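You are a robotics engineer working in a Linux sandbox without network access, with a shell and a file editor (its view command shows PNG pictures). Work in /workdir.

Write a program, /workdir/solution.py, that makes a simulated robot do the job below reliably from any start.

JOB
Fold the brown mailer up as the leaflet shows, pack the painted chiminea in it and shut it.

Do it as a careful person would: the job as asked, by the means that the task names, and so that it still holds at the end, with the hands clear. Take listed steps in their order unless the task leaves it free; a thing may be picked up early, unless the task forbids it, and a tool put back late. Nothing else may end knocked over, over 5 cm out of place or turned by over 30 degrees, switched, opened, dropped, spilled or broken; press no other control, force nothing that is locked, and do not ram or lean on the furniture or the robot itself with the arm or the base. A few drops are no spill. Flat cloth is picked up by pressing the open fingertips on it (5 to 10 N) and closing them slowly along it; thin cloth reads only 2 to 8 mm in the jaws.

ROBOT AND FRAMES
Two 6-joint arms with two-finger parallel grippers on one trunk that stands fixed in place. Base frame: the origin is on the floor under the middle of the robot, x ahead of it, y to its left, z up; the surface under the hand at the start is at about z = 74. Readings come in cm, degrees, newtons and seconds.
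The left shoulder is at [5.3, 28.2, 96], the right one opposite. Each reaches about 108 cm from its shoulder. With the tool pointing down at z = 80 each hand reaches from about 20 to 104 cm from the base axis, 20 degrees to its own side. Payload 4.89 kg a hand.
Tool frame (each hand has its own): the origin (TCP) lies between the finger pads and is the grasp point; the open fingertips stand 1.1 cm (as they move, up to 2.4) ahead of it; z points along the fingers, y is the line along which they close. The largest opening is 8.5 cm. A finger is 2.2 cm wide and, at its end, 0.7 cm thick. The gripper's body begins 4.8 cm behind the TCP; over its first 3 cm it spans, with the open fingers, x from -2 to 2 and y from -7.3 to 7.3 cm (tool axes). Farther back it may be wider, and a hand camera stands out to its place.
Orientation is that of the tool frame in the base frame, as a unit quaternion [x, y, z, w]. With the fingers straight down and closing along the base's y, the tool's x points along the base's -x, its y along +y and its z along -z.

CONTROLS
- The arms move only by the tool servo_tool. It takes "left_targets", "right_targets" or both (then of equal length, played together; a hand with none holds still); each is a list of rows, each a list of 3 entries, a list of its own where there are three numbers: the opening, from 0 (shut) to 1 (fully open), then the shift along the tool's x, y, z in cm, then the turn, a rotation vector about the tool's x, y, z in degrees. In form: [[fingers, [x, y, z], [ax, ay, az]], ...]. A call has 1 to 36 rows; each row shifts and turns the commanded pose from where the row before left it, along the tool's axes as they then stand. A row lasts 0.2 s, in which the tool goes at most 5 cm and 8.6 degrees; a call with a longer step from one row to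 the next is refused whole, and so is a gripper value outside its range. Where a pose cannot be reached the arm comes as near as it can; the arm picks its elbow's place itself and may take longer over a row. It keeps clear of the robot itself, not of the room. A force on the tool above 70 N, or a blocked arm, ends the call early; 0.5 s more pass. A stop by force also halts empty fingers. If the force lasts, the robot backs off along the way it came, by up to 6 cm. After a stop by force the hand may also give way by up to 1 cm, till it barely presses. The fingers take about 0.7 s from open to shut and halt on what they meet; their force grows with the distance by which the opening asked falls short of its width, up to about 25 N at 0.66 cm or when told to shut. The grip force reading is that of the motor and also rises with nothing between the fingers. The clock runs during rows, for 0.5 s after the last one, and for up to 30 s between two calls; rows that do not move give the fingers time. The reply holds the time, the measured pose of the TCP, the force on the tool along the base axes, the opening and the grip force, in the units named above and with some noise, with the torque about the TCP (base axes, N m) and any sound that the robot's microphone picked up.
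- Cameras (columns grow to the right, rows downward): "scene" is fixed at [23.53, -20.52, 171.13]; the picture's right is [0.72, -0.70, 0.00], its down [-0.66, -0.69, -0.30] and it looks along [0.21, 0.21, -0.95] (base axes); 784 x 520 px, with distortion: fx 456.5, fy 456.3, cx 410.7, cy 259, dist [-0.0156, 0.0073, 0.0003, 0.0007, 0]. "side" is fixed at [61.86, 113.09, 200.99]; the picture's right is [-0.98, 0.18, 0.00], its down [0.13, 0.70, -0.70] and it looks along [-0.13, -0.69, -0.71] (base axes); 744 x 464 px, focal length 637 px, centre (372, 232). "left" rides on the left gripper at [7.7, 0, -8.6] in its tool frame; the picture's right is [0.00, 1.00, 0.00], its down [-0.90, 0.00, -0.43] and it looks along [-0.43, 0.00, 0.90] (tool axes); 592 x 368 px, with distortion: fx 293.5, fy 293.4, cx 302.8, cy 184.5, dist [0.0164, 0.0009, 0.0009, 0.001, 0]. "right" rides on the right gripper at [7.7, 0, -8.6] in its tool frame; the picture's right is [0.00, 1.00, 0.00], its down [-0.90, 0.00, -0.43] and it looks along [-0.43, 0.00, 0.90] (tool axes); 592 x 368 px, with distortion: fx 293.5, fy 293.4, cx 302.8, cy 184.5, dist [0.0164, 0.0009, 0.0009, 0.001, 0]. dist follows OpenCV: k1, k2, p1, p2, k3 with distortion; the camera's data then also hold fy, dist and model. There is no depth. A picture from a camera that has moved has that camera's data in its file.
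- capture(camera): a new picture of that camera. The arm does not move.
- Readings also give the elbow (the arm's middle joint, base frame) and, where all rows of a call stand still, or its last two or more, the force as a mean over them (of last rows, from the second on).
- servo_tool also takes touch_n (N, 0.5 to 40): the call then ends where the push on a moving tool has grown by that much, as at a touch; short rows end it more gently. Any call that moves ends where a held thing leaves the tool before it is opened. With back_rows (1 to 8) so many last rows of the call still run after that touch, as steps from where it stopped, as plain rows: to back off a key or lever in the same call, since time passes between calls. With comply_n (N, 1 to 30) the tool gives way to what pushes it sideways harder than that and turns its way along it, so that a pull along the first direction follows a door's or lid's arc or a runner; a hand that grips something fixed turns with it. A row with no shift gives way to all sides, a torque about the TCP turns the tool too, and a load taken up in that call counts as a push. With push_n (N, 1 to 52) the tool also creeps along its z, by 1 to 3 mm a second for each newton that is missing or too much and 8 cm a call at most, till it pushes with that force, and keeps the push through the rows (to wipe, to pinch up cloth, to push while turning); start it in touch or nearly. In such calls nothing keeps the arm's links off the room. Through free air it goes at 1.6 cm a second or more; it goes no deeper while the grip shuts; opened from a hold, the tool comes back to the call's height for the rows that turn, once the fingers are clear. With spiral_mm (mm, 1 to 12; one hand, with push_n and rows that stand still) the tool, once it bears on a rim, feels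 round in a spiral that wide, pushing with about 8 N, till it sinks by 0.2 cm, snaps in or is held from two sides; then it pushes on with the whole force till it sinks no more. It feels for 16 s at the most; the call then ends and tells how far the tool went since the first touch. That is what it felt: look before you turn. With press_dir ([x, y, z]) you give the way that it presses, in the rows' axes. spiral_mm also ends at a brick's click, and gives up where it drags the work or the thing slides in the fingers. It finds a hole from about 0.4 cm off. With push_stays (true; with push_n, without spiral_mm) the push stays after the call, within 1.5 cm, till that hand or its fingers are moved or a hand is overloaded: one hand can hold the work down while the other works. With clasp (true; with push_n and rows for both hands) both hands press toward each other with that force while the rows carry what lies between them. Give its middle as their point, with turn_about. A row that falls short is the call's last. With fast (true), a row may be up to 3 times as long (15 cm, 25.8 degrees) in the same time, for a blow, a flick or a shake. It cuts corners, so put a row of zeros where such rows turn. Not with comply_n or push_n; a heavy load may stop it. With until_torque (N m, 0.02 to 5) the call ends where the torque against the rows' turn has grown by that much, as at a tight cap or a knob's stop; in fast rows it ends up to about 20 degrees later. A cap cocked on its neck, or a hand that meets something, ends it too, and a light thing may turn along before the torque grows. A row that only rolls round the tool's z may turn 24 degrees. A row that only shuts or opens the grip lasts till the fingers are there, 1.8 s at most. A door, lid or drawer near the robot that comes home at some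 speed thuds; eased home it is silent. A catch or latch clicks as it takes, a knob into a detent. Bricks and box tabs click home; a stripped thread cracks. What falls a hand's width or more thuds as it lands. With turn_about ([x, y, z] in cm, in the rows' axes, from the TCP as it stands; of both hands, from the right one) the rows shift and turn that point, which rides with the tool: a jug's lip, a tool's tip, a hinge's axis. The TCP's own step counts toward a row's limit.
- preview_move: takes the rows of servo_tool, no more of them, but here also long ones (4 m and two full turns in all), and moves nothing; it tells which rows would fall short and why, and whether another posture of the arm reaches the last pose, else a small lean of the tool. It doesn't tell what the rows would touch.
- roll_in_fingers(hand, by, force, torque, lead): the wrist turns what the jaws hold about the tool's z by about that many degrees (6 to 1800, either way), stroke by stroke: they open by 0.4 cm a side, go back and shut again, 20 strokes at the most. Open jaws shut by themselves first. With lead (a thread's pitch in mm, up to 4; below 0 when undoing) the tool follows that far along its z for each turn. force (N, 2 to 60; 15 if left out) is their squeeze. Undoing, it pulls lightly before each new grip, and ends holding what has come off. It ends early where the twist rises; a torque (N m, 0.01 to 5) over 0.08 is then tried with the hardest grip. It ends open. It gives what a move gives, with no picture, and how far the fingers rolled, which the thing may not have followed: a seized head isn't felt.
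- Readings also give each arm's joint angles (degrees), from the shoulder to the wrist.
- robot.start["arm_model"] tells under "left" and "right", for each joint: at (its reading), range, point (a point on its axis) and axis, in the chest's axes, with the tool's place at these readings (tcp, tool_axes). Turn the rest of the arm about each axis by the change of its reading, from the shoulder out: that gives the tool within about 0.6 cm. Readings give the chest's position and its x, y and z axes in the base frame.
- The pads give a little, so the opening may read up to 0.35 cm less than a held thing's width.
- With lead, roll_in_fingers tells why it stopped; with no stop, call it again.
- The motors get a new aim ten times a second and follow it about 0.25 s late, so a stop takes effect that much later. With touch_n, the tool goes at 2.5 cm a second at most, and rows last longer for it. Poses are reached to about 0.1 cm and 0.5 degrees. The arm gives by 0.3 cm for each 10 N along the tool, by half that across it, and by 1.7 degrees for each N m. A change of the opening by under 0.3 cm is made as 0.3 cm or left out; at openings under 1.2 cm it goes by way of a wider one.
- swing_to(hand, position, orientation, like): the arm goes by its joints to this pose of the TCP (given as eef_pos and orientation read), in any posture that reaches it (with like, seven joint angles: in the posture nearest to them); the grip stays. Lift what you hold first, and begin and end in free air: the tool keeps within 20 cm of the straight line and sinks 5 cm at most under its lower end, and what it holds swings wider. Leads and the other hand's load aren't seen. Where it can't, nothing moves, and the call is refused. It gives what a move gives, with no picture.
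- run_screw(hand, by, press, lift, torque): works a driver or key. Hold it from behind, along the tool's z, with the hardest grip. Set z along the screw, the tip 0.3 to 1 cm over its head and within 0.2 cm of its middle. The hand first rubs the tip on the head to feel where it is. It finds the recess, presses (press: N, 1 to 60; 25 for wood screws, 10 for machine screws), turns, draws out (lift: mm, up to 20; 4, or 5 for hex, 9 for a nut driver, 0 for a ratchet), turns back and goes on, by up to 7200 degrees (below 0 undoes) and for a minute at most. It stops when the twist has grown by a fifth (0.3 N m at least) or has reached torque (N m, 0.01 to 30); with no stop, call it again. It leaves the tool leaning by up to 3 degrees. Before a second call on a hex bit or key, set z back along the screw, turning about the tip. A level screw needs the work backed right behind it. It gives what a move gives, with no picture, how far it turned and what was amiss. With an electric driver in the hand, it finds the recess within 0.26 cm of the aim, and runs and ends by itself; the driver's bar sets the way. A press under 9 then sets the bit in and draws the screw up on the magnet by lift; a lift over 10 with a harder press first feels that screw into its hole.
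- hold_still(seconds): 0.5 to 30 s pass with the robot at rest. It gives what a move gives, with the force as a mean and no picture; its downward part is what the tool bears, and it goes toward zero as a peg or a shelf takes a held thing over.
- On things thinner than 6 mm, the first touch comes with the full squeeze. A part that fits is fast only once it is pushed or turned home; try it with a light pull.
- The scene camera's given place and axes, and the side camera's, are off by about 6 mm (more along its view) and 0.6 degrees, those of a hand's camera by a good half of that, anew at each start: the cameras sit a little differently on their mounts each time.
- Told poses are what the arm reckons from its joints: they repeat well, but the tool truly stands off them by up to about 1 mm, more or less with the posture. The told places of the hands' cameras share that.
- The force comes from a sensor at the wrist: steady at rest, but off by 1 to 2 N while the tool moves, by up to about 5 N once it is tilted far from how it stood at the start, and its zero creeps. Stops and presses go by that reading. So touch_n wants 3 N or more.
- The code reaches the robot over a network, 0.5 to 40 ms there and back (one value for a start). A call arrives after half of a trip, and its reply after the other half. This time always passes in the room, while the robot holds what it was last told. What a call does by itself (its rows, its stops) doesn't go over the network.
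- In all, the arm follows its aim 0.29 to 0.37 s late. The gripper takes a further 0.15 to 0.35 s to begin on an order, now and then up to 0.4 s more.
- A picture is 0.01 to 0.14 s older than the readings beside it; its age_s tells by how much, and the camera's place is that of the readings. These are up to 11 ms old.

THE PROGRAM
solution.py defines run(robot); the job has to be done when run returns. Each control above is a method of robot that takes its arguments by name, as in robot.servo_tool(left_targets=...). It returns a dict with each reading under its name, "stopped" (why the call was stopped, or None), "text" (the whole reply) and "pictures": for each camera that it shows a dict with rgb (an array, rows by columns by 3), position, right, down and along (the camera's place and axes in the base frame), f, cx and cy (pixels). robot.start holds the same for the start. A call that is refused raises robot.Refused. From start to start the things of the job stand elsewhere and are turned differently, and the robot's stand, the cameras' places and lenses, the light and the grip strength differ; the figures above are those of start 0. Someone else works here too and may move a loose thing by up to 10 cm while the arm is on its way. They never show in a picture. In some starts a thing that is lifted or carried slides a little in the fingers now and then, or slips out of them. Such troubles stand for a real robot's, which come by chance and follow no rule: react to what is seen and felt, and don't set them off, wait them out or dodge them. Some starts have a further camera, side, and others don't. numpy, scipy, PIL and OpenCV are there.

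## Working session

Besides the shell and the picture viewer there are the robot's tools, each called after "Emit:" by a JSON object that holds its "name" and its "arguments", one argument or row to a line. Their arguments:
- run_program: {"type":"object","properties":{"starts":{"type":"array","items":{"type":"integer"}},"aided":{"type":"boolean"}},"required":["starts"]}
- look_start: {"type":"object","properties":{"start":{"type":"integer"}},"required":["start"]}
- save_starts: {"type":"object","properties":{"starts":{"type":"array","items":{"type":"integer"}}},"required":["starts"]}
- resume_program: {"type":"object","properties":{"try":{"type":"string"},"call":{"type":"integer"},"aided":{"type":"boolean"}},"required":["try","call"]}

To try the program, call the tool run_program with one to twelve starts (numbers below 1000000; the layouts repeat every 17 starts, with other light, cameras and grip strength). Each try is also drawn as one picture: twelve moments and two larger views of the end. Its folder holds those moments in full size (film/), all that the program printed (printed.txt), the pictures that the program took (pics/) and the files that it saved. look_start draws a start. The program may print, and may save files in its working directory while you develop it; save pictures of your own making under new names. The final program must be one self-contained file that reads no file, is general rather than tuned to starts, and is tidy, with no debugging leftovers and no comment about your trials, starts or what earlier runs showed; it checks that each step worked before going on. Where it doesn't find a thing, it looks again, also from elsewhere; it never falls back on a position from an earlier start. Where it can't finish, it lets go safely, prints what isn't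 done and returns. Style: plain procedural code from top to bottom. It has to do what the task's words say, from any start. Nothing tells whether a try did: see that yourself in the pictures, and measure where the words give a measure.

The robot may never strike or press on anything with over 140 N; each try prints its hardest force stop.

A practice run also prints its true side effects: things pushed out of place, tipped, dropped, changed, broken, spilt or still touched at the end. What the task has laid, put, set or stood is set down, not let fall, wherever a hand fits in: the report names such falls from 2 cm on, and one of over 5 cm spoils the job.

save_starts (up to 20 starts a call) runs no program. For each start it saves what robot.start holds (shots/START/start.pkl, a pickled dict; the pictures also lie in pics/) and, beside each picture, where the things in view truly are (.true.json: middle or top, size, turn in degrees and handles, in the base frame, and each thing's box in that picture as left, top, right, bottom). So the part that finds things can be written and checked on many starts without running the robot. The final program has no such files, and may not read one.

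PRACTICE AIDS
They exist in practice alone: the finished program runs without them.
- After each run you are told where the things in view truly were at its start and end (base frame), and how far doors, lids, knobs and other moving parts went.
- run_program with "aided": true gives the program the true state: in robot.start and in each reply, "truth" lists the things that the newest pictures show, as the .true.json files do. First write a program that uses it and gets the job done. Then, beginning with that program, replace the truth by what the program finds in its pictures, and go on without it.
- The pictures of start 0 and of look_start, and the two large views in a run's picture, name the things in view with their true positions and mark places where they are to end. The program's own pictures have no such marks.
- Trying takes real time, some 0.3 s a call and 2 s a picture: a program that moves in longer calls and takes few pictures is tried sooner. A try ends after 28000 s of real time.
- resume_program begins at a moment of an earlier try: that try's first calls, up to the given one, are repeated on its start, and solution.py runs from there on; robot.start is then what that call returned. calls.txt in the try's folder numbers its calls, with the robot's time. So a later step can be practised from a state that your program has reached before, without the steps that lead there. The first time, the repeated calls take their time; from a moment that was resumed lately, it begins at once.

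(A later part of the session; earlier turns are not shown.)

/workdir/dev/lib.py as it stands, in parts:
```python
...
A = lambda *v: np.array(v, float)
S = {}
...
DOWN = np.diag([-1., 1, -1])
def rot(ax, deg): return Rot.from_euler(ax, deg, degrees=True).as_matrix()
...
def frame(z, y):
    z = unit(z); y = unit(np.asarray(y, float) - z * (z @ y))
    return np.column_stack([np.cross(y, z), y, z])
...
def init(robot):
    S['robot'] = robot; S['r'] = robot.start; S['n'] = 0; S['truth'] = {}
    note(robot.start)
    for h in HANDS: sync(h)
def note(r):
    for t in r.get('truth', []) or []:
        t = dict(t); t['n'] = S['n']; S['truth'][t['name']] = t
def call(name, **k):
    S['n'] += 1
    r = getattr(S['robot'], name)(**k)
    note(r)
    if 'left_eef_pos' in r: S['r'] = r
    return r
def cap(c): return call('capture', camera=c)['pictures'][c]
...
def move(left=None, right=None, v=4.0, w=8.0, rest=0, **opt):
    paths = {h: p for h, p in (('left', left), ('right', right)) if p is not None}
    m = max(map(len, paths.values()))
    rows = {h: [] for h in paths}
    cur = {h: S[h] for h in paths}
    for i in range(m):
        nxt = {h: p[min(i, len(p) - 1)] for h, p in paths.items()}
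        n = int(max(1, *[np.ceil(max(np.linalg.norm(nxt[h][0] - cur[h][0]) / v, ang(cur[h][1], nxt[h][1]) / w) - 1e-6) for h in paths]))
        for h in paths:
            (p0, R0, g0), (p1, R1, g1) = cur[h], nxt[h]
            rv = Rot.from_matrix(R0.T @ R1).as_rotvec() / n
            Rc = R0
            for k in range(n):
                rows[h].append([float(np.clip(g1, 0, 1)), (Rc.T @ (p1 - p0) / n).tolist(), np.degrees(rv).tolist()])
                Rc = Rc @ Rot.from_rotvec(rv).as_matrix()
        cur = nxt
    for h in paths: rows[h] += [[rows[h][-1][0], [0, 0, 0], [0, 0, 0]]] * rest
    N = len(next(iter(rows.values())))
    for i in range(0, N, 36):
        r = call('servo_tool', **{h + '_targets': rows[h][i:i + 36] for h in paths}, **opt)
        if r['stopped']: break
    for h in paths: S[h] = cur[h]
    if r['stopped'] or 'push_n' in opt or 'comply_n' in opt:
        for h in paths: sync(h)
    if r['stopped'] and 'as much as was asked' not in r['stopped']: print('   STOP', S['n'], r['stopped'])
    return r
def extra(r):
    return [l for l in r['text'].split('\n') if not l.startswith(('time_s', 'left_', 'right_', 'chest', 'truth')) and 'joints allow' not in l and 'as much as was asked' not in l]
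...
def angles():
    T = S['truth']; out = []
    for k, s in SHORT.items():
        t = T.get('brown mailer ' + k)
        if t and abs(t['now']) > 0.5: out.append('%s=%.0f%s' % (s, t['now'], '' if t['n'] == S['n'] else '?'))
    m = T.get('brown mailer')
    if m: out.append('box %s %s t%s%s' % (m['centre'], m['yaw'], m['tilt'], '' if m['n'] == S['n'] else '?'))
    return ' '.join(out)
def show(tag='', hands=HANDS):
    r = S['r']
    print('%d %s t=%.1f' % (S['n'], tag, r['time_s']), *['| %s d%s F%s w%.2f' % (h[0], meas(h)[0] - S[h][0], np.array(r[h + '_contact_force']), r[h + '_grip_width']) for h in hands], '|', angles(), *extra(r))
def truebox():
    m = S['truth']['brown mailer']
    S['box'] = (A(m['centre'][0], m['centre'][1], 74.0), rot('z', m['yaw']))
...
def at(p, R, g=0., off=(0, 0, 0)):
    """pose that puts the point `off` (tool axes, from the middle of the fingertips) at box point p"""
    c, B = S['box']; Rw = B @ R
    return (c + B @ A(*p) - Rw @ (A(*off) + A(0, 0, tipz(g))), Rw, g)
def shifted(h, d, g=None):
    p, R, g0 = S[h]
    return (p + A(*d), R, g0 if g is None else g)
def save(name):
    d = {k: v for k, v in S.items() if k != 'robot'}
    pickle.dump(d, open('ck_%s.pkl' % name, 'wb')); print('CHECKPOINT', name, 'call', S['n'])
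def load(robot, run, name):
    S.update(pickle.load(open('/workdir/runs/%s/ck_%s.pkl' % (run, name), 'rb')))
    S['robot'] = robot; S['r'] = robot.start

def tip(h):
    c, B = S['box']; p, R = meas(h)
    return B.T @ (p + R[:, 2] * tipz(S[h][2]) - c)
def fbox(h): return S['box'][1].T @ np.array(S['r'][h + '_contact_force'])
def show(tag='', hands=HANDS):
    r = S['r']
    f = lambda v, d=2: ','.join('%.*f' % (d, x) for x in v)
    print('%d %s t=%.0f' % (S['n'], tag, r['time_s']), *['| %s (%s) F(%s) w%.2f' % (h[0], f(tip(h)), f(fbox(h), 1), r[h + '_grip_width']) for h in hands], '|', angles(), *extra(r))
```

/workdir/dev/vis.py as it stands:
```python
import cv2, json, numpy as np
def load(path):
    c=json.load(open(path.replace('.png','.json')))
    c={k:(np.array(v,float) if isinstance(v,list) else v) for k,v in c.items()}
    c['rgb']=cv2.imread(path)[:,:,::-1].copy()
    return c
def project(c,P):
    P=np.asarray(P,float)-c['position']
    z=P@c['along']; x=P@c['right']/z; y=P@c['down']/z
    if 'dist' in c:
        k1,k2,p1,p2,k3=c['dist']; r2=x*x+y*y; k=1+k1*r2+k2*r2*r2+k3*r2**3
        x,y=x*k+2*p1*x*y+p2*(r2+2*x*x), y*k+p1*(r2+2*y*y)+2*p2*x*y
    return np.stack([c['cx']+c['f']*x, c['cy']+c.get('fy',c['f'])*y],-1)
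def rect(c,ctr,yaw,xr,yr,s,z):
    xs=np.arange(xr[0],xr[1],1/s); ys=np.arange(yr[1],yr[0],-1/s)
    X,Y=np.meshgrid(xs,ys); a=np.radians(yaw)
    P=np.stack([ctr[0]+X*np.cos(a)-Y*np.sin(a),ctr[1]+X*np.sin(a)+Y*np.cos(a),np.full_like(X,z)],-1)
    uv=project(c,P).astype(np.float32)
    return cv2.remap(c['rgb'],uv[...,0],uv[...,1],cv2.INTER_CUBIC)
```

Emit:
{"name": "run_program", "arguments": {
  "starts": [11],
  "aided": true
}}

```text
start 11: the program ran to its end; ended at 28 s after 18 calls; force stops 0; side effects: order box is still touched; picture: runs/006_start11/film.png
truly, at the start (base frame, cm): brown mailer middle [42.9, 8.1, 74.1], turned -54.0 degrees; painted chiminea middle [44.6, -29.4, 75.3], turned -59.0 degrees; brown mailer inside top [43.2, 8.3, 74.3], turned -54.0 degrees; mailer leaflet middle [77.1, 8.2, 87.3], turned -94.0 degrees; brown mailer tuck flap middle [60.9, 21.3, 74.1], turned to -0.0 degrees (shut 90.0, open 0.0); brown mailer lid middle [55.2, 17.1, 74.1], turned to -0.0 degrees (shut 90.0, open 0.0); brown mailer right inner wall middle [52.7, -5.3, 74.1], turned to 0.0 degrees (shut 90.0, open 0.0); brown mailer left lid wing middle [49.9, 24.4, 74.1], turned to 0.0 degrees (shut 90.0, open 0.0); brown mailer right lid wing middle [60.6, 9.9, 74.1], turned to 0.0 degrees (shut 90.0, open 0.0); brown mailer right wall top middle [51.1, -3.1, 74.1], turned to -0.0 degrees (shut 90.0, open 0.0); brown mailer right front ear middle [42.8, -4.7, 74.1], turned to -0.0 degrees (shut 90.0, open 0.0); brown mailer right outer wall middle [49.3, -0.7, 74.1], turned to -0.0 degrees (shut 90.0, open 0.0); drive roller middle [53.1, -49.5, 76.2], turned 179.0 degrees; brown mailer back wall middle [49.1, 12.6, 74.1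], turned to -0.0 degrees (shut 90.0, open 0.0); idle roller middle [46.1, -48.5, 76.2], turned -179.0 degrees; brown mailer left back ear middle [42.9, 20.8, 74.1], turned to 0.0 degrees (shut 90.0, open 0.0)
truly, at the end (base frame, cm): brown mailer middle [42.9, 8.0, 74.1], turned -54.0 degrees; painted chiminea middle [44.6, -29.4, 75.3], turned -59.0 degrees; brown mailer inside top [43.2, 8.3, 74.3], turned -54.0 degrees; brown mailer left outer wall middle [36.5, 16.8, 74.1], turned to 0.0 degrees (shut 90.0, open 0.0); brown mailer left wall top middle [34.7, 19.1, 74.2], turned to -0.0 degrees (shut 90.0, open 0.0); brown mailer left back ear middle [43.0, 20.7, 74.2], turned to 0.0 degrees (shut 90.0, open 0.0); brown mailer back wall middle [49.1, 12.6, 74.1], turned to 0.0 degrees (shut 90.0, open 0.0); brown mailer front wall middle [36.7, 3.5, 74.2], turned to 0.0 degrees (shut 90.0, open 0.0); brown mailer left front ear middle [30.8, 11.8, 74.2], turned to 0.0 degrees (shut 90.0, open 0.0); brown mailer left inner wall middle [33.1, 21.4, 74.2], turned to -0.0 degrees (shut 90.0, open 0.0); brown mailer right inner wall middle [52.7, -5.3, 74.2], turned to -0.0 degrees (shut 90.0, open 0.0); brown mailer left lid wing middle [49.9, 24.4, 74.1], turned to 0.0 degrees (shut 90.0, open 0.0); brown mailer right wall top middle [51.1, -3.1, 74.2], turned to -0.0 degrees (shut 90.0, open 0.0); brown mailer right outer wall middle [49.4, -0.7, 74.2], turned to 0.0 degrees (shut 90.0, open 0.0); brown mailer lid middle [55.2, 17.1, 74.2], turned to -0.0 degrees (shut 90.0, open 0.0); brown mailer right back ear middle [55.1, 4.3, 74.2], turned to 0.0 degrees (shut 90.0, open 0.0)
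truly, parts that move: brown mailer tuck flap turns from 90 (shut) to 0 (open) degrees: -0 at the start, -0 to -0 on the way, -0 at the end; brown mailer lid turns from 90 (shut) to 0 (open) degrees: -0 at the start, -0 to -0 on the way, -0 at the end; brown mailer right inner wall turns from 90 (shut) to 0 (open) degrees: 0 at the start, 0 to 0 on the way, -0 at the end; brown mailer left lid wing turns from 90 (shut) to 0 (open) degrees: 0 at the start, 0 to 0 on the way, 0 at the end; brown mailer right lid wing turns from 90 (shut) to 0 (open) degrees: 0 at the start, 0 to 0 on the way, 0 at the end; brown mailer right wall top turns from 90 (shut) to 0 (open) degrees: -0 at the start, -0 to -0 on the way, -0 at the end; brown mailer right front ear turns from 90 (shut) to 0 (open) degrees: -0 at the start, -0 to -0 on the way, 0 at the end; brown mailer right outer wall turns from 90 (shut) to 0 (open) degrees: -0 at the start, -0 to -0 on the way, 0 at the end
3 touch t=6 | l (-3.97,-0.04,1.03) F(-0.3,0.7,0.4) w0.00 | r (20.99,2.44,0.03) F(-0.0,-0.2,1.2) w0.00 | box [42.9, 8.1, 74.1] -54.0 t0
5 press t=9 | l (-3.98,-0.02,0.32) F(-0.7,-0.3,16.4) w0.00 | r (20.27,2.50,0.08) F(0.8,0.2,0.3) w0.00 | box [42.9, 8.0, 74.1] -54.0 t0
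6 edge t=11 | l (-3.97,-0.02,0.33) F(-0.5,0.6,13.7) w0.00 | r (19.49,2.53,0.26) F(1.0,-1.1,4.9) w0.00 | box [42.9, 8.0, 74.1] -54.0 t0
9 a3 t=12 | l (-3.97,-0.02,0.33) F(-1.3,-0.2,16.3) w0.00 | r (19.34,2.51,0.62) F(-0.3,0.2,0.3) w0.00 | box [42.9, 8.0, 74.1] -54.0 t0
10 a6 t=13 | l (-3.97,-0.02,0.33) F(-0.5,-0.1,13.7) w0.00 | r (19.10,2.51,1.19) F(-0.1,0.3,0.1) w0.00 | box [42.9, 8.0, 74.1] -54.0 t0
11 a10 t=14 | l (-3.97,-0.02,0.33) F(-0.6,0.1,14.0) w0.00 | r (18.60,2.56,1.91) F(0.1,-0.1,-0.3) w0.00 | box [42.9, 8.0, 74.1] -54.0 t0
12 a20 t=16 | l (-3.97,-0.02,0.33) F(-0.4,0.2,13.8) w0.00 | r (17.41,2.51,3.64) F(0.2,0.2,-0.1) w0.00 | box [42.9, 8.0, 74.1] -54.0 t0
13 a30 t=18 | l (-3.97,-0.02,0.33) F(-0.4,-0.2,13.8) w0.00 | r (15.89,2.47,5.37) F(0.1,-0.2,0.1) w0.00 | box [42.9, 8.0, 74.1] -54.0 t0
14 a40 t=20 | l (-3.97,-0.02,0.33) F(0.1,-0.1,13.8) w0.00 | r (14.09,2.54,6.79) F(-0.1,-0.1,0.1) w0.00 | box [42.9, 8.0, 74.1] -54.0 t0
16  t=20 | l (-3.97,-0.02,0.33) F(0.1,-0.1,13.8) w0.00 | r (14.09,2.54,6.79) F(-0.1,-0.1,0.1) w0.00 | box [42.9, 8.0, 74.1] -54.0 t0
17 off t=22 | l (-3.97,-0.02,0.33) F(-0.5,-0.3,14.0) w0.00 | r (23.97,2.53,10.03) F(-0.0,0.1,0.5) w0.00 | box [42.9, 8.0, 74.1] -54.0 t0
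18  t=28 | l (-3.97,-0.02,0.33) F(-0.3,-0.2,14.3) w0.00 | r (23.96,2.52,10.03) F(-0.3,-0.2,0.7) w0.00 | box [42.9, 8.0, 74.1] -54.0 t0
```

```bash
cd /workdir; cat > solution.py <<'EOF'
import sys; sys.path.insert(0,'/workdir/dev')
from lib import *
def run(robot):
    init(robot); truebox()
    box=S['box']; S['box']=(A(48,40,74),rot('z',-90))
    V=frame((0,0,-1),(-1,0,0))
    for ax,ts in (('y',(0,-10,-20,-30,-45,-55)),('x',(-10,-20,-30,-45))):
      for t in ts:
        R=rot(ax,-t)@V
        move(left=[at((0,0,2.5),R)])
        move(left=[at((0,0,1.1),R)])
        move(left=[at((0,0,-1),R)],v=.12,touch_n=3); print(ax,t,tip('left'),fbox('left'))
        move(left=[at((0,0,2.5),R)])
    move(left=[at((0,0,20),V)])
    S['box']=box
    RL=rot('y',-25)@V
    RR=rot('y',12)@V; off=(0,-4.25,0)
    move(left=[at((-8,0,20),RL)], right=[at((21,2.5,20),RR,1,off)])
    move(left=[at((-4,0,1),RL)], right=[at((20,2.5,1),RR,1,off)])
    move(right=[at((20,2.5,-1),RR,1,off)],v=.15,touch_n=3); show('touch')
    p0=S['right'][0]-at((20,2.5,0),RR,1,off)[0]; z=p0[2]; print(z)
    move(right=[at((19.4,2.5,z+.03),RR,1,off)])
    move(left=[S['left']],rest=6,push_n=15,push_stays=True,press_dir=list(S['left'][1].T@A(0,0,-1))); show('press')
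    pd=list(S['right'][1].T@S['box'][1]@A(-1,0,0))
    move(right=[S['right']],rest=6,push_n=4,press_dir=pd); show('edge')
    cap('scene');cap('side')
    L=10.7
    def P(a): 
        aa=np.radians(a)
        return at((8.33+.7+L*np.cos(aa),2.5,z+.06+L*np.sin(aa)),V)
    prev=0
    for a in (3,6,10,20,30,40):
        d=P(a)[0]-P(prev)[0]; prev=a
        move(right=[shifted('right',d)],v=.3,push_n=4,press_dir=pd); show('a%d'%a)
    cap('scene');cap('side');show()
    move(right=[shifted('right',S['box'][1]@A(5,0,-1))],rest=3); show('off')
    call('hold_still',seconds=5); show()
EOF
```

```text
(no output)
```

Emit:
{"name": "run_program", "arguments": {
  "starts": [11],
  "aided": true
}}

```text
start 11: the program ran to its end; ended at 86 s after 59 calls; force stops 0; side effects: order box is still touched; picture: runs/007_start11/film.png
truly, at the start (base frame, cm): brown mailer middle [42.9, 8.1, 74.1], turned -54.0 degrees; painted chiminea middle [44.6, -29.4, 75.3], turned -59.0 degrees; brown mailer inside top [43.2, 8.3, 74.3], turned -54.0 degrees; mailer leaflet middle [77.1, 8.2, 87.3], turned -94.0 degrees; brown mailer tuck flap middle [60.9, 21.3, 74.1], turned to -0.0 degrees (shut 90.0, open 0.0); brown mailer lid middle [55.2, 17.1, 74.1], turned to -0.0 degrees (shut 90.0, open 0.0); brown mailer right inner wall middle [52.7, -5.3, 74.1], turned to 0.0 degrees (shut 90.0, open 0.0); brown mailer left lid wing middle [49.9, 24.4, 74.1], turned to 0.0 degrees (shut 90.0, open 0.0); brown mailer right lid wing middle [60.6, 9.9, 74.1], turned to 0.0 degrees (shut 90.0, open 0.0); brown mailer right wall top middle [51.1, -3.1, 74.1], turned to -0.0 degrees (shut 90.0, open 0.0); brown mailer right front ear middle [42.8, -4.7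, 74.1], turned to -0.0 degrees (shut 90.0, open 0.0); brown mailer right outer wall middle [49.3, -0.7, 74.1], turned to -0.0 degrees (shut 90.0, open 0.0); drive roller middle [53.1, -49.5, 76.2], turned 179.0 degrees; brown mailer back wall middle [49.1, 12.6, 74.1], turned to -0.0 degrees (shut 90.0, open 0.0); idle roller middle [46.1, -48.5, 76.2], turned -179.0 degrees; brown mailer left back ear middle [42.9, 20.8, 74.1], turned to 0.0 degrees (shut 90.0, open 0.0)
truly, at the end (base frame, cm): brown mailer middle [42.9, 8.1, 74.1], turned -54.0 degrees; painted chiminea middle [44.6, -29.4, 75.3], turned -59.0 degrees; brown mailer inside top [43.2, 8.3, 74.3], turned -54.0 degrees; brown mailer left outer wall middle [36.4, 16.8, 74.1], turned to 0.0 degrees (shut 90.0, open 0.0); brown mailer right wall top middle [51.0, -3.1, 74.2], turned to 0.3 degrees (shut 90.0, open 0.0); brown mailer right inner wall middle [52.7, -5.3, 74.2], turned to 0.4 degrees (shut 90.0, open 0.0); brown mailer left wall top middle [34.7, 19.2, 74.2], turned to -0.0 degrees (shut 90.0, open 0.0); brown mailer right outer wall middle [49.3, -0.7, 74.1], turned to -0.0 degrees (shut 90.0, open 0.0); brown mailer left front ear middle [30.7, 11.8, 74.2], turned to 0.0 degrees (shut 90.0, open 0.0); brown mailer front wall middle [36.7, 3.5, 74.2], turned to 0.0 degrees (shut 90.0, open 0.0); brown mailer left back ear middle [42.9, 20.8, 74.1], turned to 0.0 degrees (shut 90.0, open 0.0); brown mailer back wall middle [49.1, 12.6, 74.1], turned to 0.0 degrees (shut 90.0, open 0.0); brown mailer right back ear middle [55.0, 4.3, 74.2], turned to 0.0 degrees (shut 90.0, open 0.0); brown mailer left inner wall middle [33.1, 21.4, 74.2], turned to -0.0 degrees (shut 90.0, open 0.0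); brown mailer right front ear middle [42.8, -4.7, 74.2], turned to -0.0 degrees (shut 90.0, open 0.0); brown mailer left lid wing middle [49.9, 24.4, 74.2], turned to 0.0 degrees (shut 90.0, open 0.0)
truly, parts that move: brown mailer tuck flap turns from 90 (shut) to 0 (open) degrees: -0 at the start, -0 to -0 on the way, -0 at the end; brown mailer lid turns from 90 (shut) to 0 (open) degrees: -0 at the start, -0 to -0 on the way, -0 at the end; brown mailer right inner wall turns from 90 (shut) to 0 (open) degrees: 0 at the start, 0 to 4.2 on the way, 0.4 at the end; brown mailer left lid wing turns from 90 (shut) to 0 (open) degrees: 0 at the start, 0 to 0 on the way, 0 at the end; brown mailer right lid wing turns from 90 (shut) to 0 (open) degrees: 0 at the start, 0 to 0 on the way, -0 at the end; brown mailer right wall top turns from 90 (shut) to 0 (open) degrees: -0 at the start, -0 to 4.6 on the way, 0.3 at the end; brown mailer right front ear turns from 90 (shut) to 0 (open) degrees: -0 at the start, -0 to -0 on the way, -0 at the end; brown mailer right outer wall turns from 90 (shut) to 0 (open) degrees: -0 at the start, -0 to 5.6 on the way, -0 at the end
y 0 [ 0.04 -0.   -0.01] [0.1 0.3 1.5]
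y -10 [ 0.02 -0.01  0.08] [0.5 0.4 1.7]
y -20 [0.02 0.03 0.12] [0.4 0.3 2.2]
y -30 [-0.02 -0.01  0.2 ] [ 0.3 -0.   2. ]
y -45 [ 0.01 -0.06  0.32] [ 1.  -0.7  3.4]
y -55 [0.01 0.07 0.51] [1.  0.1 2.6]
x -10 [-0.   -0.07  0.18] [-0.7  0.3  0.4]
x -20 [0.01 0.01 0.35] [-0.5  0.8  1.5]
x -30 [-0.04 -0.06  0.55] [-0.1  1.2  1.3]
x -45 [ 0.01 -0.21  0.64] [-0.7  1.7  3. ]
44 touch t=64 | l (-4.00,-0.02,3.71) F(-0.2,0.3,-0.3) w0.00 | r (15.86,2.46,1.00) F(-0.9,-0.1,2.0) w8.51 | box [42.9, 8.1, 74.1] -54.0 t0
0.12019442922466794
46 press t=67 | l (-4.28,-0.42,0.45) F(-1.3,2.0,7.6) w0.00 | r (15.19,2.53,0.99) F(-0.0,-0.2,1.2) w8.51 | box [42.9, 8.1, 74.1] -54.0 t0
47 edge t=69 | l (-4.28,-0.42,0.42) F(-2.0,1.1,15.4) w0.00 | r (14.76,2.56,1.05) F(4.6,0.1,0.8) w8.51 | box [42.9, 8.1, 74.1] -54.0 t0
50 a3 t=70 | l (-4.28,-0.43,0.42) F(-2.1,0.9,15.4) w0.00 | r (14.75,2.52,1.59) F(3.2,1.7,0.6) w8.51 | Ro=2 Rt=2 Ri=1 box [42.9, 8.1, 74.1] -54.0 t0
51 a6 t=71 | l (-4.28,-0.43,0.42) F(-2.2,1.0,15.8) w0.00 | r (14.70,2.55,2.22) F(2.6,0.5,0.7) w8.51 | Ro=3 Rt=3 Ri=3 box [42.9, 8.1, 74.1] -54.0 t0
52 a10 t=72 | l (-4.28,-0.43,0.42) F(-1.9,0.9,15.4) w0.00 | r (14.58,2.50,2.90) F(2.3,1.2,0.7) w8.51 | Ro=6 Rt=5 Ri=4 box [42.9, 8.1, 74.1] -54.0 t0
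53 a20 t=74 | l (-4.28,-0.43,0.42) F(-1.9,1.0,15.5) w0.00 | r (13.45,2.50,4.68) F(0.1,-0.1,0.7) w8.51 | box [42.9, 8.1, 74.1] -54.0 t0
54 a30 t=76 | l (-4.28,-0.43,0.42) F(-2.2,1.1,15.9) w0.00 | r (11.80,2.50,6.32) F(-0.4,-0.1,0.5) w8.51 | box [42.9, 8.1, 74.1] -54.0 t0
55 a40 t=78 | l (-4.28,-0.43,0.42) F(-1.8,0.6,15.2) w0.00 | r (9.85,2.53,7.92) F(-0.3,-0.1,0.9) w8.51 | box [42.9, 8.1, 74.1] -54.0 t0
57  t=78 | l (-4.28,-0.43,0.42) F(-1.8,0.6,15.2) w0.00 | r (9.85,2.53,7.92) F(-0.3,-0.1,0.9) w8.51 | box [42.9, 8.1, 74.1] -54.0 t0
58 off t=80 | l (-4.28,-0.43,0.42) F(-2.0,1.1,15.4) w0.00 | r (14.87,2.48,6.89) F(-1.0,-0.2,0.8) w8.51 | box [42.9, 8.1, 74.1] -54.0 t0
59  t=86 | l (-4.28,-0.43,0.42) F(-2.2,0.9,15.1) w0.00 | r (14.87,2.48,6.89) F(-0.7,0.0,0.8) w8.51 | box [42.9, 8.1, 74.1] -54.0 t0
```

```bash
cd /workdir; python3 - <<'EOF'
s=open('dev/lib.py').read()
s=s.replace("    note(r)\n    if 'left_eef","    note(r)\n    ex = [l for l in extra(r) if l.strip()]\n    if ex and name != 'capture': print('   #%d' % S['n'], *ex)\n    open('log.txt', 'a').write('#%d %s %s\\n%s\\n' % (S['n'], name, {a: b for a, b in k.items() if 'targets' not in a}, r['text']))\n    if 'left_eef")
s=s.replace("'|', angles(), *extra(r))","'|', angles())")
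s=s.replace("    if r['stopped'] and 'as much as was asked' not in r['stopped']: print('   STOP', S['n'], r['stopped'])\n","")
open('dev/lib.py','w').write(s)
EOF
cat > dev/mont.py <<'EOF'
import sys,glob,cv2,numpy as np,json,os
sys.path.insert(0,'/workdir/dev')
from vis import *
# usage: mont.py run cams(comma) x,y,z halfsize first last
run=glob.glob('/workdir/runs/%s*'%sys.argv[1])[0]; cams=sys.argv[2].split(',')
P=np.array(eval(sys.argv[3]),float); hs=float(sys.argv[4])
fs=[f for f in sorted(glob.glob(run+'/pics/*.png')) if f.split('_')[-1][:-4] in cams and not os.path.basename(f).startswith('000')]
if len(sys.argv)>5: fs=eval('fs[%s]'%sys.argv[5])
W=int(os.environ.get('W',400)); NC=int(os.environ.get('NC',4)); out=[]
for f in fs:
    c=load(f); im=c['rgb'][:,:,::-1]
    if 'left' in f or 'right' in f:
        t=np.zeros((W,W,3),np.uint8); k=cv2.resize(im,(W,W*368//592),interpolation=cv2.INTER_AREA); t[:k.shape[0]]=k
    else:
        u=project(c,P); r=c['f']*hs/np.linalg.norm(P-c['position']); s=W/(2*r)
        t=cv2.warpAffine(im,np.array([[s,0,W/2-s*u[0]],[0,s,W/2-s*u[1]]]),(W,W),flags=cv2.INTER_CUBIC)
    t=((t/255.)**.7*255).astype(np.uint8)
    cv2.putText(t,os.path.basename(f)[:-4],(4,14),0,.5,(0,0,255),1); out.append(t)
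NC=min(NC,len(out))
while len(out)%NC: out.append(out[0]*0)
cv2.imwrite('/tmp/a.png',np.vstack([np.hstack(out[i:i+NC]) for i in range(0,len(out),NC)]))
EOF
NC=2 W=500 python3 dev/mont.py 007 scene,side 45,5,85 35 :2; sed -n 40,46p runs/007_start11/calls.txt
```

```text
40 54.9 s servo_tool
41 57.5 s servo_tool
42 60.4 s servo_tool
43 62.0 s servo_tool
44 64.2 s servo_tool
45 65.0 s servo_tool
46 67.0 s servo_tool
```

View /tmp/a.png

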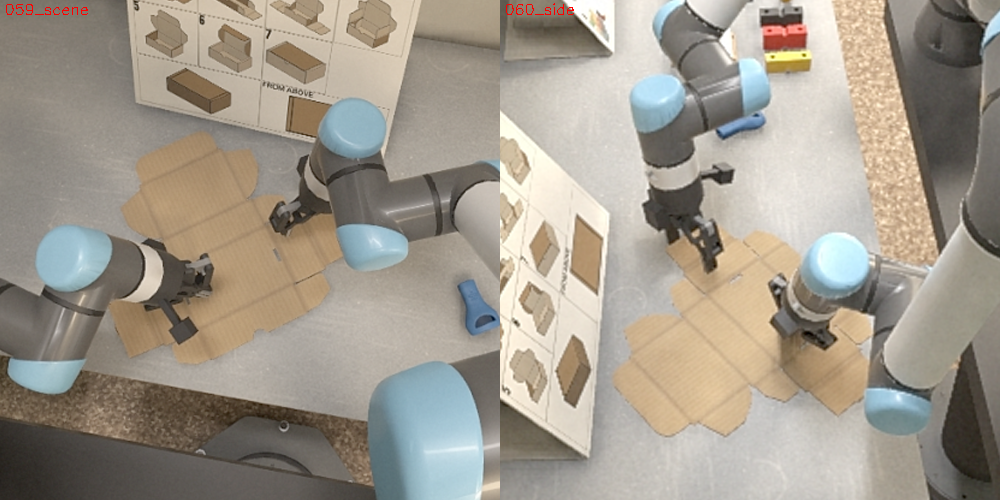

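```bash
cd /workdir; cat >> dev/lib.py <<'EOF'
def press(h, n=15, rest=6):
    return move(**{h: [S[h]]}, rest=rest, push_n=n, push_stays=True, press_dir=list(S[h][1].T @ A(0, 0, -1)))
def bd(*d): return S['box'][1] @ A(*d)
EOF
cat > solution.py <<'EOF'
import sys; sys.path.insert(0,'/workdir/dev')
from lib import *
def run(robot):
    init(robot); truebox()
    V=frame((0,0,-1),(-1,0,0)); V2=frame((0,0,-1),(0,-1,0))
    RL=rot('y',-25)@V
    g=.5; RR=rot('x',10)@V2; off=(0,4.25*g,0)
    move(left=[at((-8,0,20),RL)], right=[at((5,-11,20),RR,g,off)])
    move(left=[at((-5,0,1),RL)], right=[at((5,-11,1),RR,g,off)])
    move(right=[at((5,-11,-1),RR,g,off)],v=.15,touch_n=3); show('touch')
    z=(S['right'][0]-at((5,-11,0),RR,g,off)[0])[2]; print(z)
    move(right=[at((5,-10.5,z+.02),RR,g,off)])
    press('left',20); show('press')
    pd=list(S['right'][1].T@bd(0,1,0))
    move(right=[S['right']],rest=6,push_n=6,press_dir=pd); show('edge')
    cap('scene');cap('side')
    save('edge')
    L=5.1; P=lambda a: bd(0,-L*np.cos(np.radians(a)),L*np.sin(np.radians(a)))
    prev=0
    for a in (10,20,30,40,50,60):
        p0=S['right'][0]-P(prev)
        move(right=[(p0+P(b),S['right'][1],g) for b in np.linspace(prev,a,4)[1:]]); show('a%d'%a,['right']); prev=a
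    cap('scene');cap('side');show()
    move(right=[shifted('right',bd(0,-2,3))],rest=3); show('off')
    call('hold_still',seconds=5); show()
EOF
```

```text
(no output)
```

Emit:
{"name": "run_program", "arguments": {
  "starts": [11],
  "aided": true
}}

```text
start 11: the program ran to its end; ended at 27 s after 18 calls; force stops 0; side effects: order box is still touched; picture: runs/008_start11/film.png
truly, at the start (base frame, cm): brown mailer middle [42.9, 8.1, 74.1], turned -54.0 degrees; painted chiminea middle [44.6, -29.4, 75.3], turned -59.0 degrees; brown mailer inside top [43.2, 8.3, 74.3], turned -54.0 degrees; mailer leaflet middle [77.1, 8.2, 87.3], turned -94.0 degrees; brown mailer tuck flap middle [60.9, 21.3, 74.1], turned to -0.0 degrees (shut 90.0, open 0.0); brown mailer lid middle [55.2, 17.1, 74.1], turned to -0.0 degrees (shut 90.0, open 0.0); brown mailer right inner wall middle [52.7, -5.3, 74.1], turned to 0.0 degrees (shut 90.0, open 0.0); brown mailer left lid wing middle [49.9, 24.4, 74.1], turned to 0.0 degrees (shut 90.0, open 0.0); brown mailer right lid wing middle [60.6, 9.9, 74.1], turned to 0.0 degrees (shut 90.0, open 0.0); brown mailer right wall top middle [51.1, -3.1, 74.1], turned to -0.0 degrees (shut 90.0, open 0.0); brown mailer right front ear middle [42.8, -4.7, 74.1], turned to -0.0 degrees (shut 90.0, open 0.0); brown mailer right outer wall middle [49.3, -0.7, 74.1], turned to -0.0 degrees (shut 90.0, open 0.0); drive roller middle [53.1, -49.5, 76.2], turned 179.0 degrees; brown mailer back wall middle [49.1, 12.6, 74.1], turned to -0.0 degrees (shut 90.0, open 0.0); idle roller middle [46.1, -48.5, 76.2], turned -179.0 degrees; brown mailer left back ear middle [42.9, 20.8, 74.1], turned to 0.0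 degrees (shut 90.0, open 0.0)
truly, at the end (base frame, cm): brown mailer middle [42.9, 8.0, 74.1], turned -54.0 degrees; painted chiminea middle [44.6, -29.4, 75.3], turned -59.0 degrees; brown mailer inside top [43.2, 8.3, 74.3], turned -54.0 degrees; brown mailer left outer wall middle [36.4, 16.8, 74.1], turned to 0.0 degrees (shut 90.0, open 0.0); brown mailer left wall top middle [34.7, 19.2, 74.2], turned to -0.0 degrees (shut 90.0, open 0.0); brown mailer left back ear middle [42.9, 20.8, 74.1], turned to 0.0 degrees (shut 90.0, open 0.0); brown mailer left front ear middle [30.8, 11.8, 74.2], turned to 0.0 degrees (shut 90.0, open 0.0); brown mailer front wall middle [36.7, 3.5, 74.2], turned to 0.0 degrees (shut 90.0, open 0.0); brown mailer back wall middle [49.1, 12.6, 74.1], turned to 0.0 degrees (shut 90.0, open 0.0); brown mailer left inner wall middle [33.1, 21.4, 74.2], turned to -0.0 degrees (shut 90.0, open 0.0); brown mailer right front ear middle [42.9, -4.7, 74.2], turned to 0.0 degrees (shut 90.0, open 0.0); brown mailer right outer wall middle [49.4, -0.7, 74.1], turned to 0.0 degrees (shut 90.0, open 0.0); brown mailer right wall top middle [51.1, -3.1, 74.2], turned to -0.0 degrees (shut 90.0, open 0.0); brown mailer left lid wing middle [49.9, 24.4, 74.2], turned to 0.0 degrees (shut 90.0, open 0.0); brown mailer lid middle [55.2, 17.1, 74.2], turned to -0.0 degrees (shut 90.0, open 0.0); brown mailer right inner wall middle [52.7, -5.3, 74.2], turned to -0.0 degrees (shut 90.0, open 0.0)
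truly, parts that move: brown mailer tuck flap turns from 90 (shut) to 0 (open) degrees: -0 at the start, -0 to -0 on the way, -0 at the end; brown mailer lid turns from 90 (shut) to 0 (open) degrees: -0 at the start, -0 to -0 on the way, -0 at the end; brown mailer right inner wall turns from 90 (shut) to 0 (open) degrees: 0 at the start, 0 to 0 on the way, -0 at the end; brown mailer left lid wing turns from 90 (shut) to 0 (open) degrees: 0 at the start, 0 to 0 on the way, 0 at the end; brown mailer right lid wing turns from 90 (shut) to 0 (open) degrees: 0 at the start, 0 to 0 on the way, 0 at the end; brown mailer right wall top turns from 90 (shut) to 0 (open) degrees: -0 at the start, -0 to -0 on the way, -0 at the end; brown mailer right front ear turns from 90 (shut) to 0 (open) degrees: -0 at the start, -0 to -0 on the way, 0 at the end; brown mailer right outer wall turns from 90 (shut) to 0 (open) degrees: -0 at the start, -0 to -0 on the way, 0 at the end
3 touch t=8 | l (-5.06,-0.07,0.97) F(-0.1,1.4,-0.1) w0.00 | r (4.95,-8.88,0.44) F(0.5,0.1,0.6) w4.29 | box [42.9, 8.1, 74.1] -54.0 t0
0.07502825571043559
5 press t=11 | l (-5.07,-0.07,0.32) F(-2.3,-1.1,20.2) w0.00 | r (5.05,-8.43,0.45) F(0.0,-0.3,-0.1) w4.29 | box [42.9, 8.0, 74.1] -54.0 t0
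6 edge t=13 | l (-5.07,-0.07,0.32) F(-2.2,-1.0,20.1) w0.00 | r (5.00,-7.77,0.63) F(0.7,-3.5,5.1) w4.37 | box [42.9, 8.0, 74.1] -54.0 t0
CHECKPOINT edge call 8
9 a10 t=14 | r (4.98,-7.61,1.37) F(0.0,-0.5,0.0) w4.29 | box [42.9, 8.0, 74.1] -54.0 t0
10 a20 t=15 | r (5.00,-7.41,2.26) F(-0.2,-0.4,-0.5) w4.29 | box [42.9, 8.0, 74.1] -54.0 t0
11 a30 t=16 | r (5.06,-7.02,2.98) F(0.3,0.0,-0.1) w4.29 | box [42.9, 8.0, 74.1] -54.0 t0
12 a40 t=18 | r (5.05,-6.51,3.68) F(-0.1,0.1,-0.3) w4.29 | box [42.9, 8.0, 74.1] -54.0 t0
13 a50 t=19 | r (5.00,-5.92,4.34) F(0.1,-0.5,0.0) w4.29 | box [42.9, 8.0, 74.1] -54.0 t0
14 a60 t=20 | r (5.00,-5.15,4.86) F(0.2,-0.1,0.4) w4.29 | box [42.9, 8.0, 74.1] -54.0 t0
16  t=20 | l (-5.06,-0.07,0.32) F(-1.7,-1.2,20.2) w0.00 | r (5.00,-5.15,4.86) F(0.2,-0.1,0.4) w4.29 | box [42.9, 8.0, 74.1] -54.0 t0
17 off t=22 | l (-5.06,-0.07,0.32) F(-2.2,-1.3,20.4) w0.00 | r (5.01,-7.21,7.85) F(-0.2,-0.2,-0.2) w4.29 | box [42.9, 8.0, 74.1] -54.0 t0
18  t=27 | l (-5.06,-0.07,0.32) F(-1.6,-0.9,20.0) w0.00 | r (5.01,-7.21,7.85) F(-0.0,0.1,-0.4) w4.29 | box [42.9, 8.0, 74.1] -54.0 t0
```

```bash
cd /workdir; python3 -c "
import sys; sys.path.insert(0,'dev')
from vis import *
out=[]
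s=3.2
for k in list(range(17))+[0]:
    c=load(f'shots/{k}/pics/000_scene.png')
    im=rect(c,(0,0),-90,(-70,50),(5,100),s,74.0)[:,:,::-1].copy()
    for x in range(10,100,10):
        for y in range(-70,50,10): cv2.circle(im,(int((y+70)*s),int((100-x)*s)),2 if (y==0 or x==50) else 1,(0,0,255),-1)
    cv2.putText(im,str(k),(4,20),0,.7,(0,255,255),2); out.append(im)
out+=[out[0]*0]*2
cv2.imwrite('/tmp/a.png',np.vstack([np.hstack(out[i:i+4]) for i in range(0,20,4)]))
"
```

```text
(no output)
```

View /tmp/a.png

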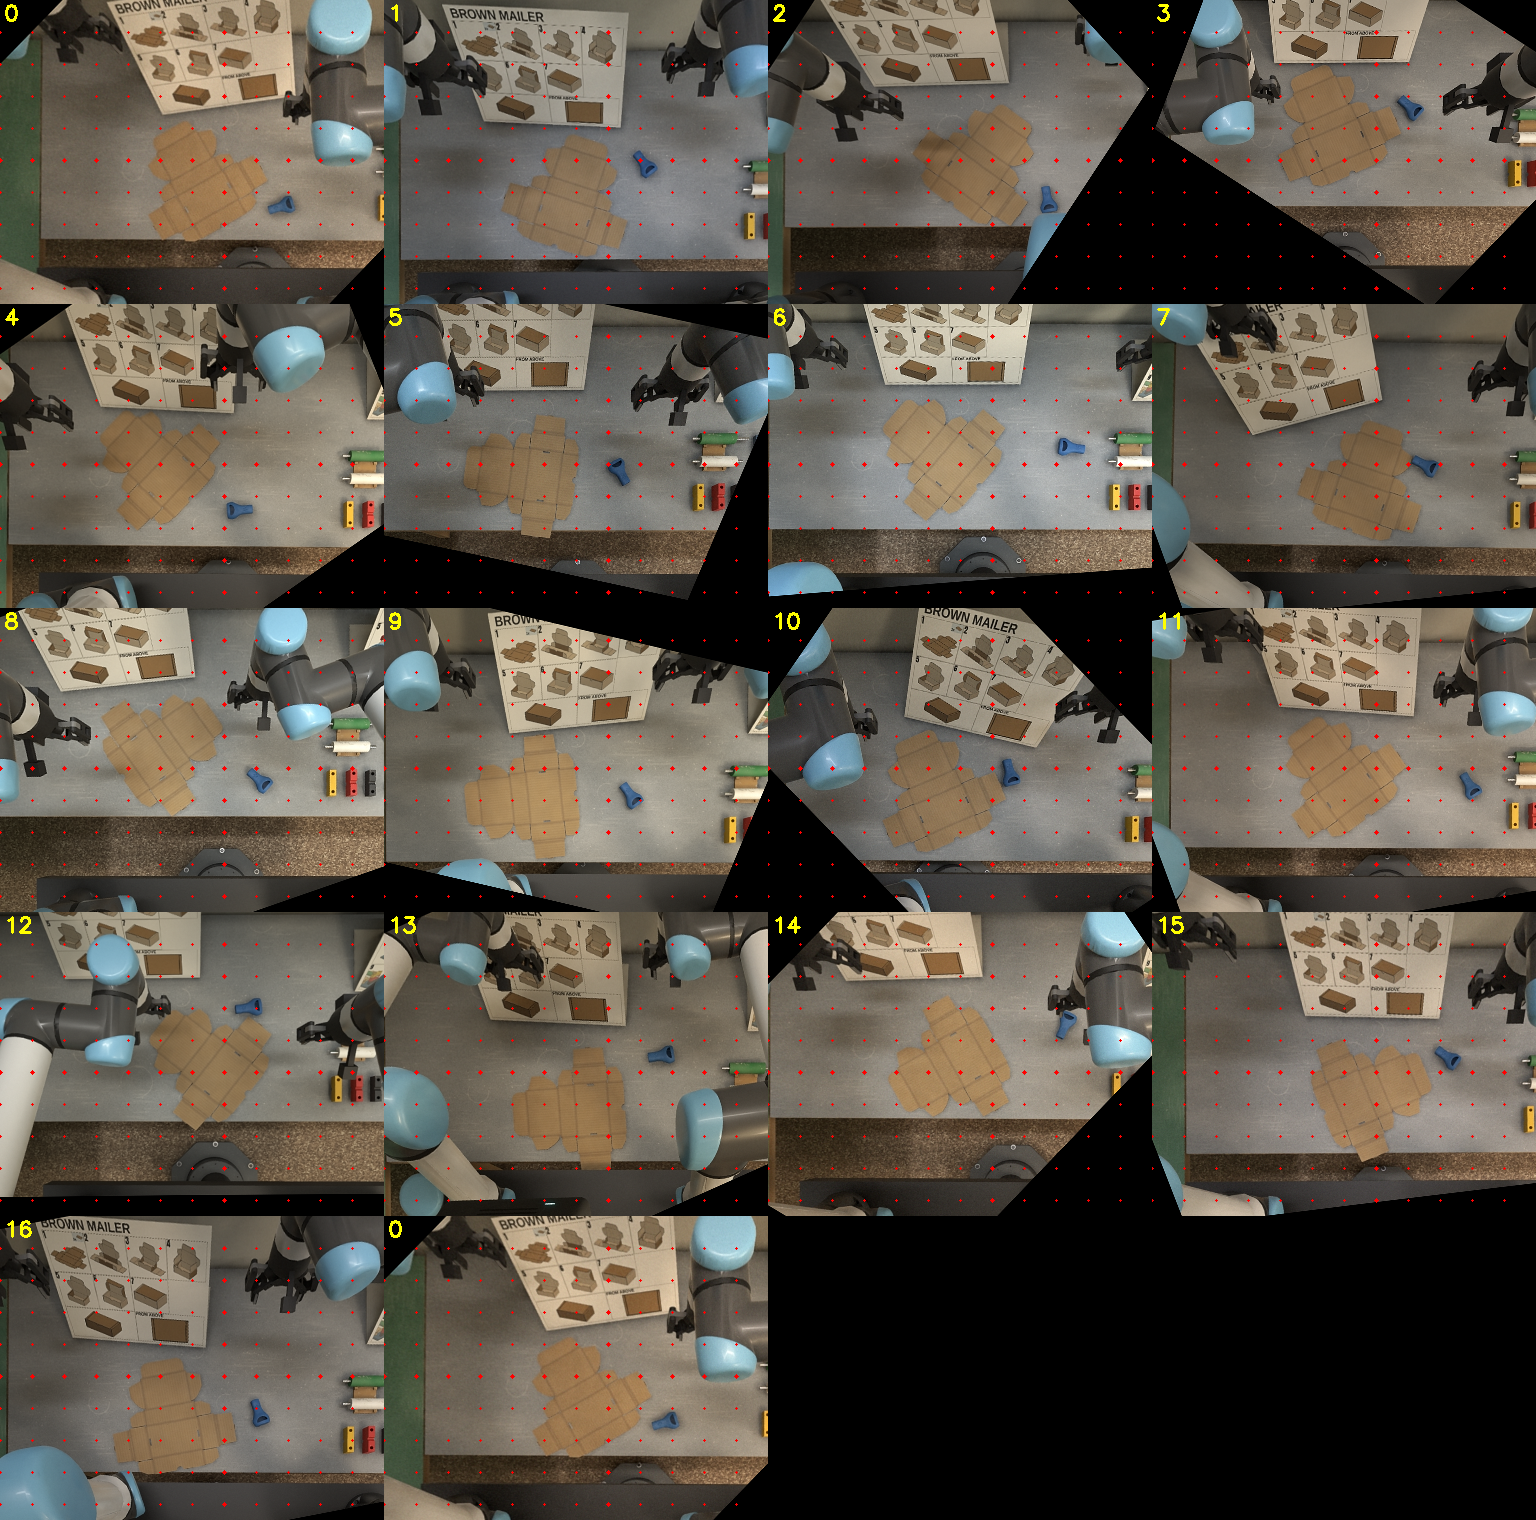

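```bash
cd /workdir; cat > solution.py <<'EOF'
import sys; sys.path.insert(0,'/workdir/dev')
from lib import *
def run(robot):
    init(robot); truebox()
    V=frame((0,0,-1),(-1,0,0))
    move(left=[at((0,0,20),V,1)], right=[(A(45,-25,100),DOWN,0)])
    move(left=[at((0,0,1),V,1)])
    press('left',8); show('press')
    c0,B0=S['box']; p,R,g=S['left']
    c1,B1=A(42.7,12,74),rot('z',-90)
    move(left=[(c1+B1@B0.T@(p-c0),B1@B0.T@R,1)],v=1,w=3,push_n=8); show('dragged')
    move(left=[shifted('left',(0,0,6),0)]); cap('scene'); cap('side'); truebox()
    RL=rot('y',-30)@V
    move(left=[at((-4,1,3),RL)]); move(left=[at((-4,1,1),RL)]); press('left',12); show('hold')
    RR=rot('x',35)@V
    def F(phi,x=5):
        a=np.radians(phi)
        if phi<=55: return at((x,-5.13-5.1*np.cos(a)-.14*np.sin(a),.14+5.1*np.sin(a)-.14*np.cos(a)),RR,0,(-1.1,0,-1.0))
        return at((x,-5.13-4.1*np.cos(a)-.14*np.sin(a),.14+4.1*np.sin(a)-.14*np.cos(a)),RR,0,(-1.1,0,0))
    out=lambda w,d=(0,-1.5,0):(w[0]+bd(*d),w[1],w[2])
    move(right=[out(F(0),(0,-2,12)),out(F(0))]); cap('scene'); cap('side'); save('a')
    for top in (20,45,70,90,110):
        move(right=[F(a) for a in np.arange(0,top+1,5)],rest=2); show('at %d'%top,['right'])
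        move(right=[F(a) for a in np.arange(top,-1,-10)]+[out(F(0))],rest=2); show('back',['right'])
    call('hold_still',seconds=10); show('wait',['right'])
    cap('scene'); cap('side'); save('b')
EOF
```

```text
(no output)
```

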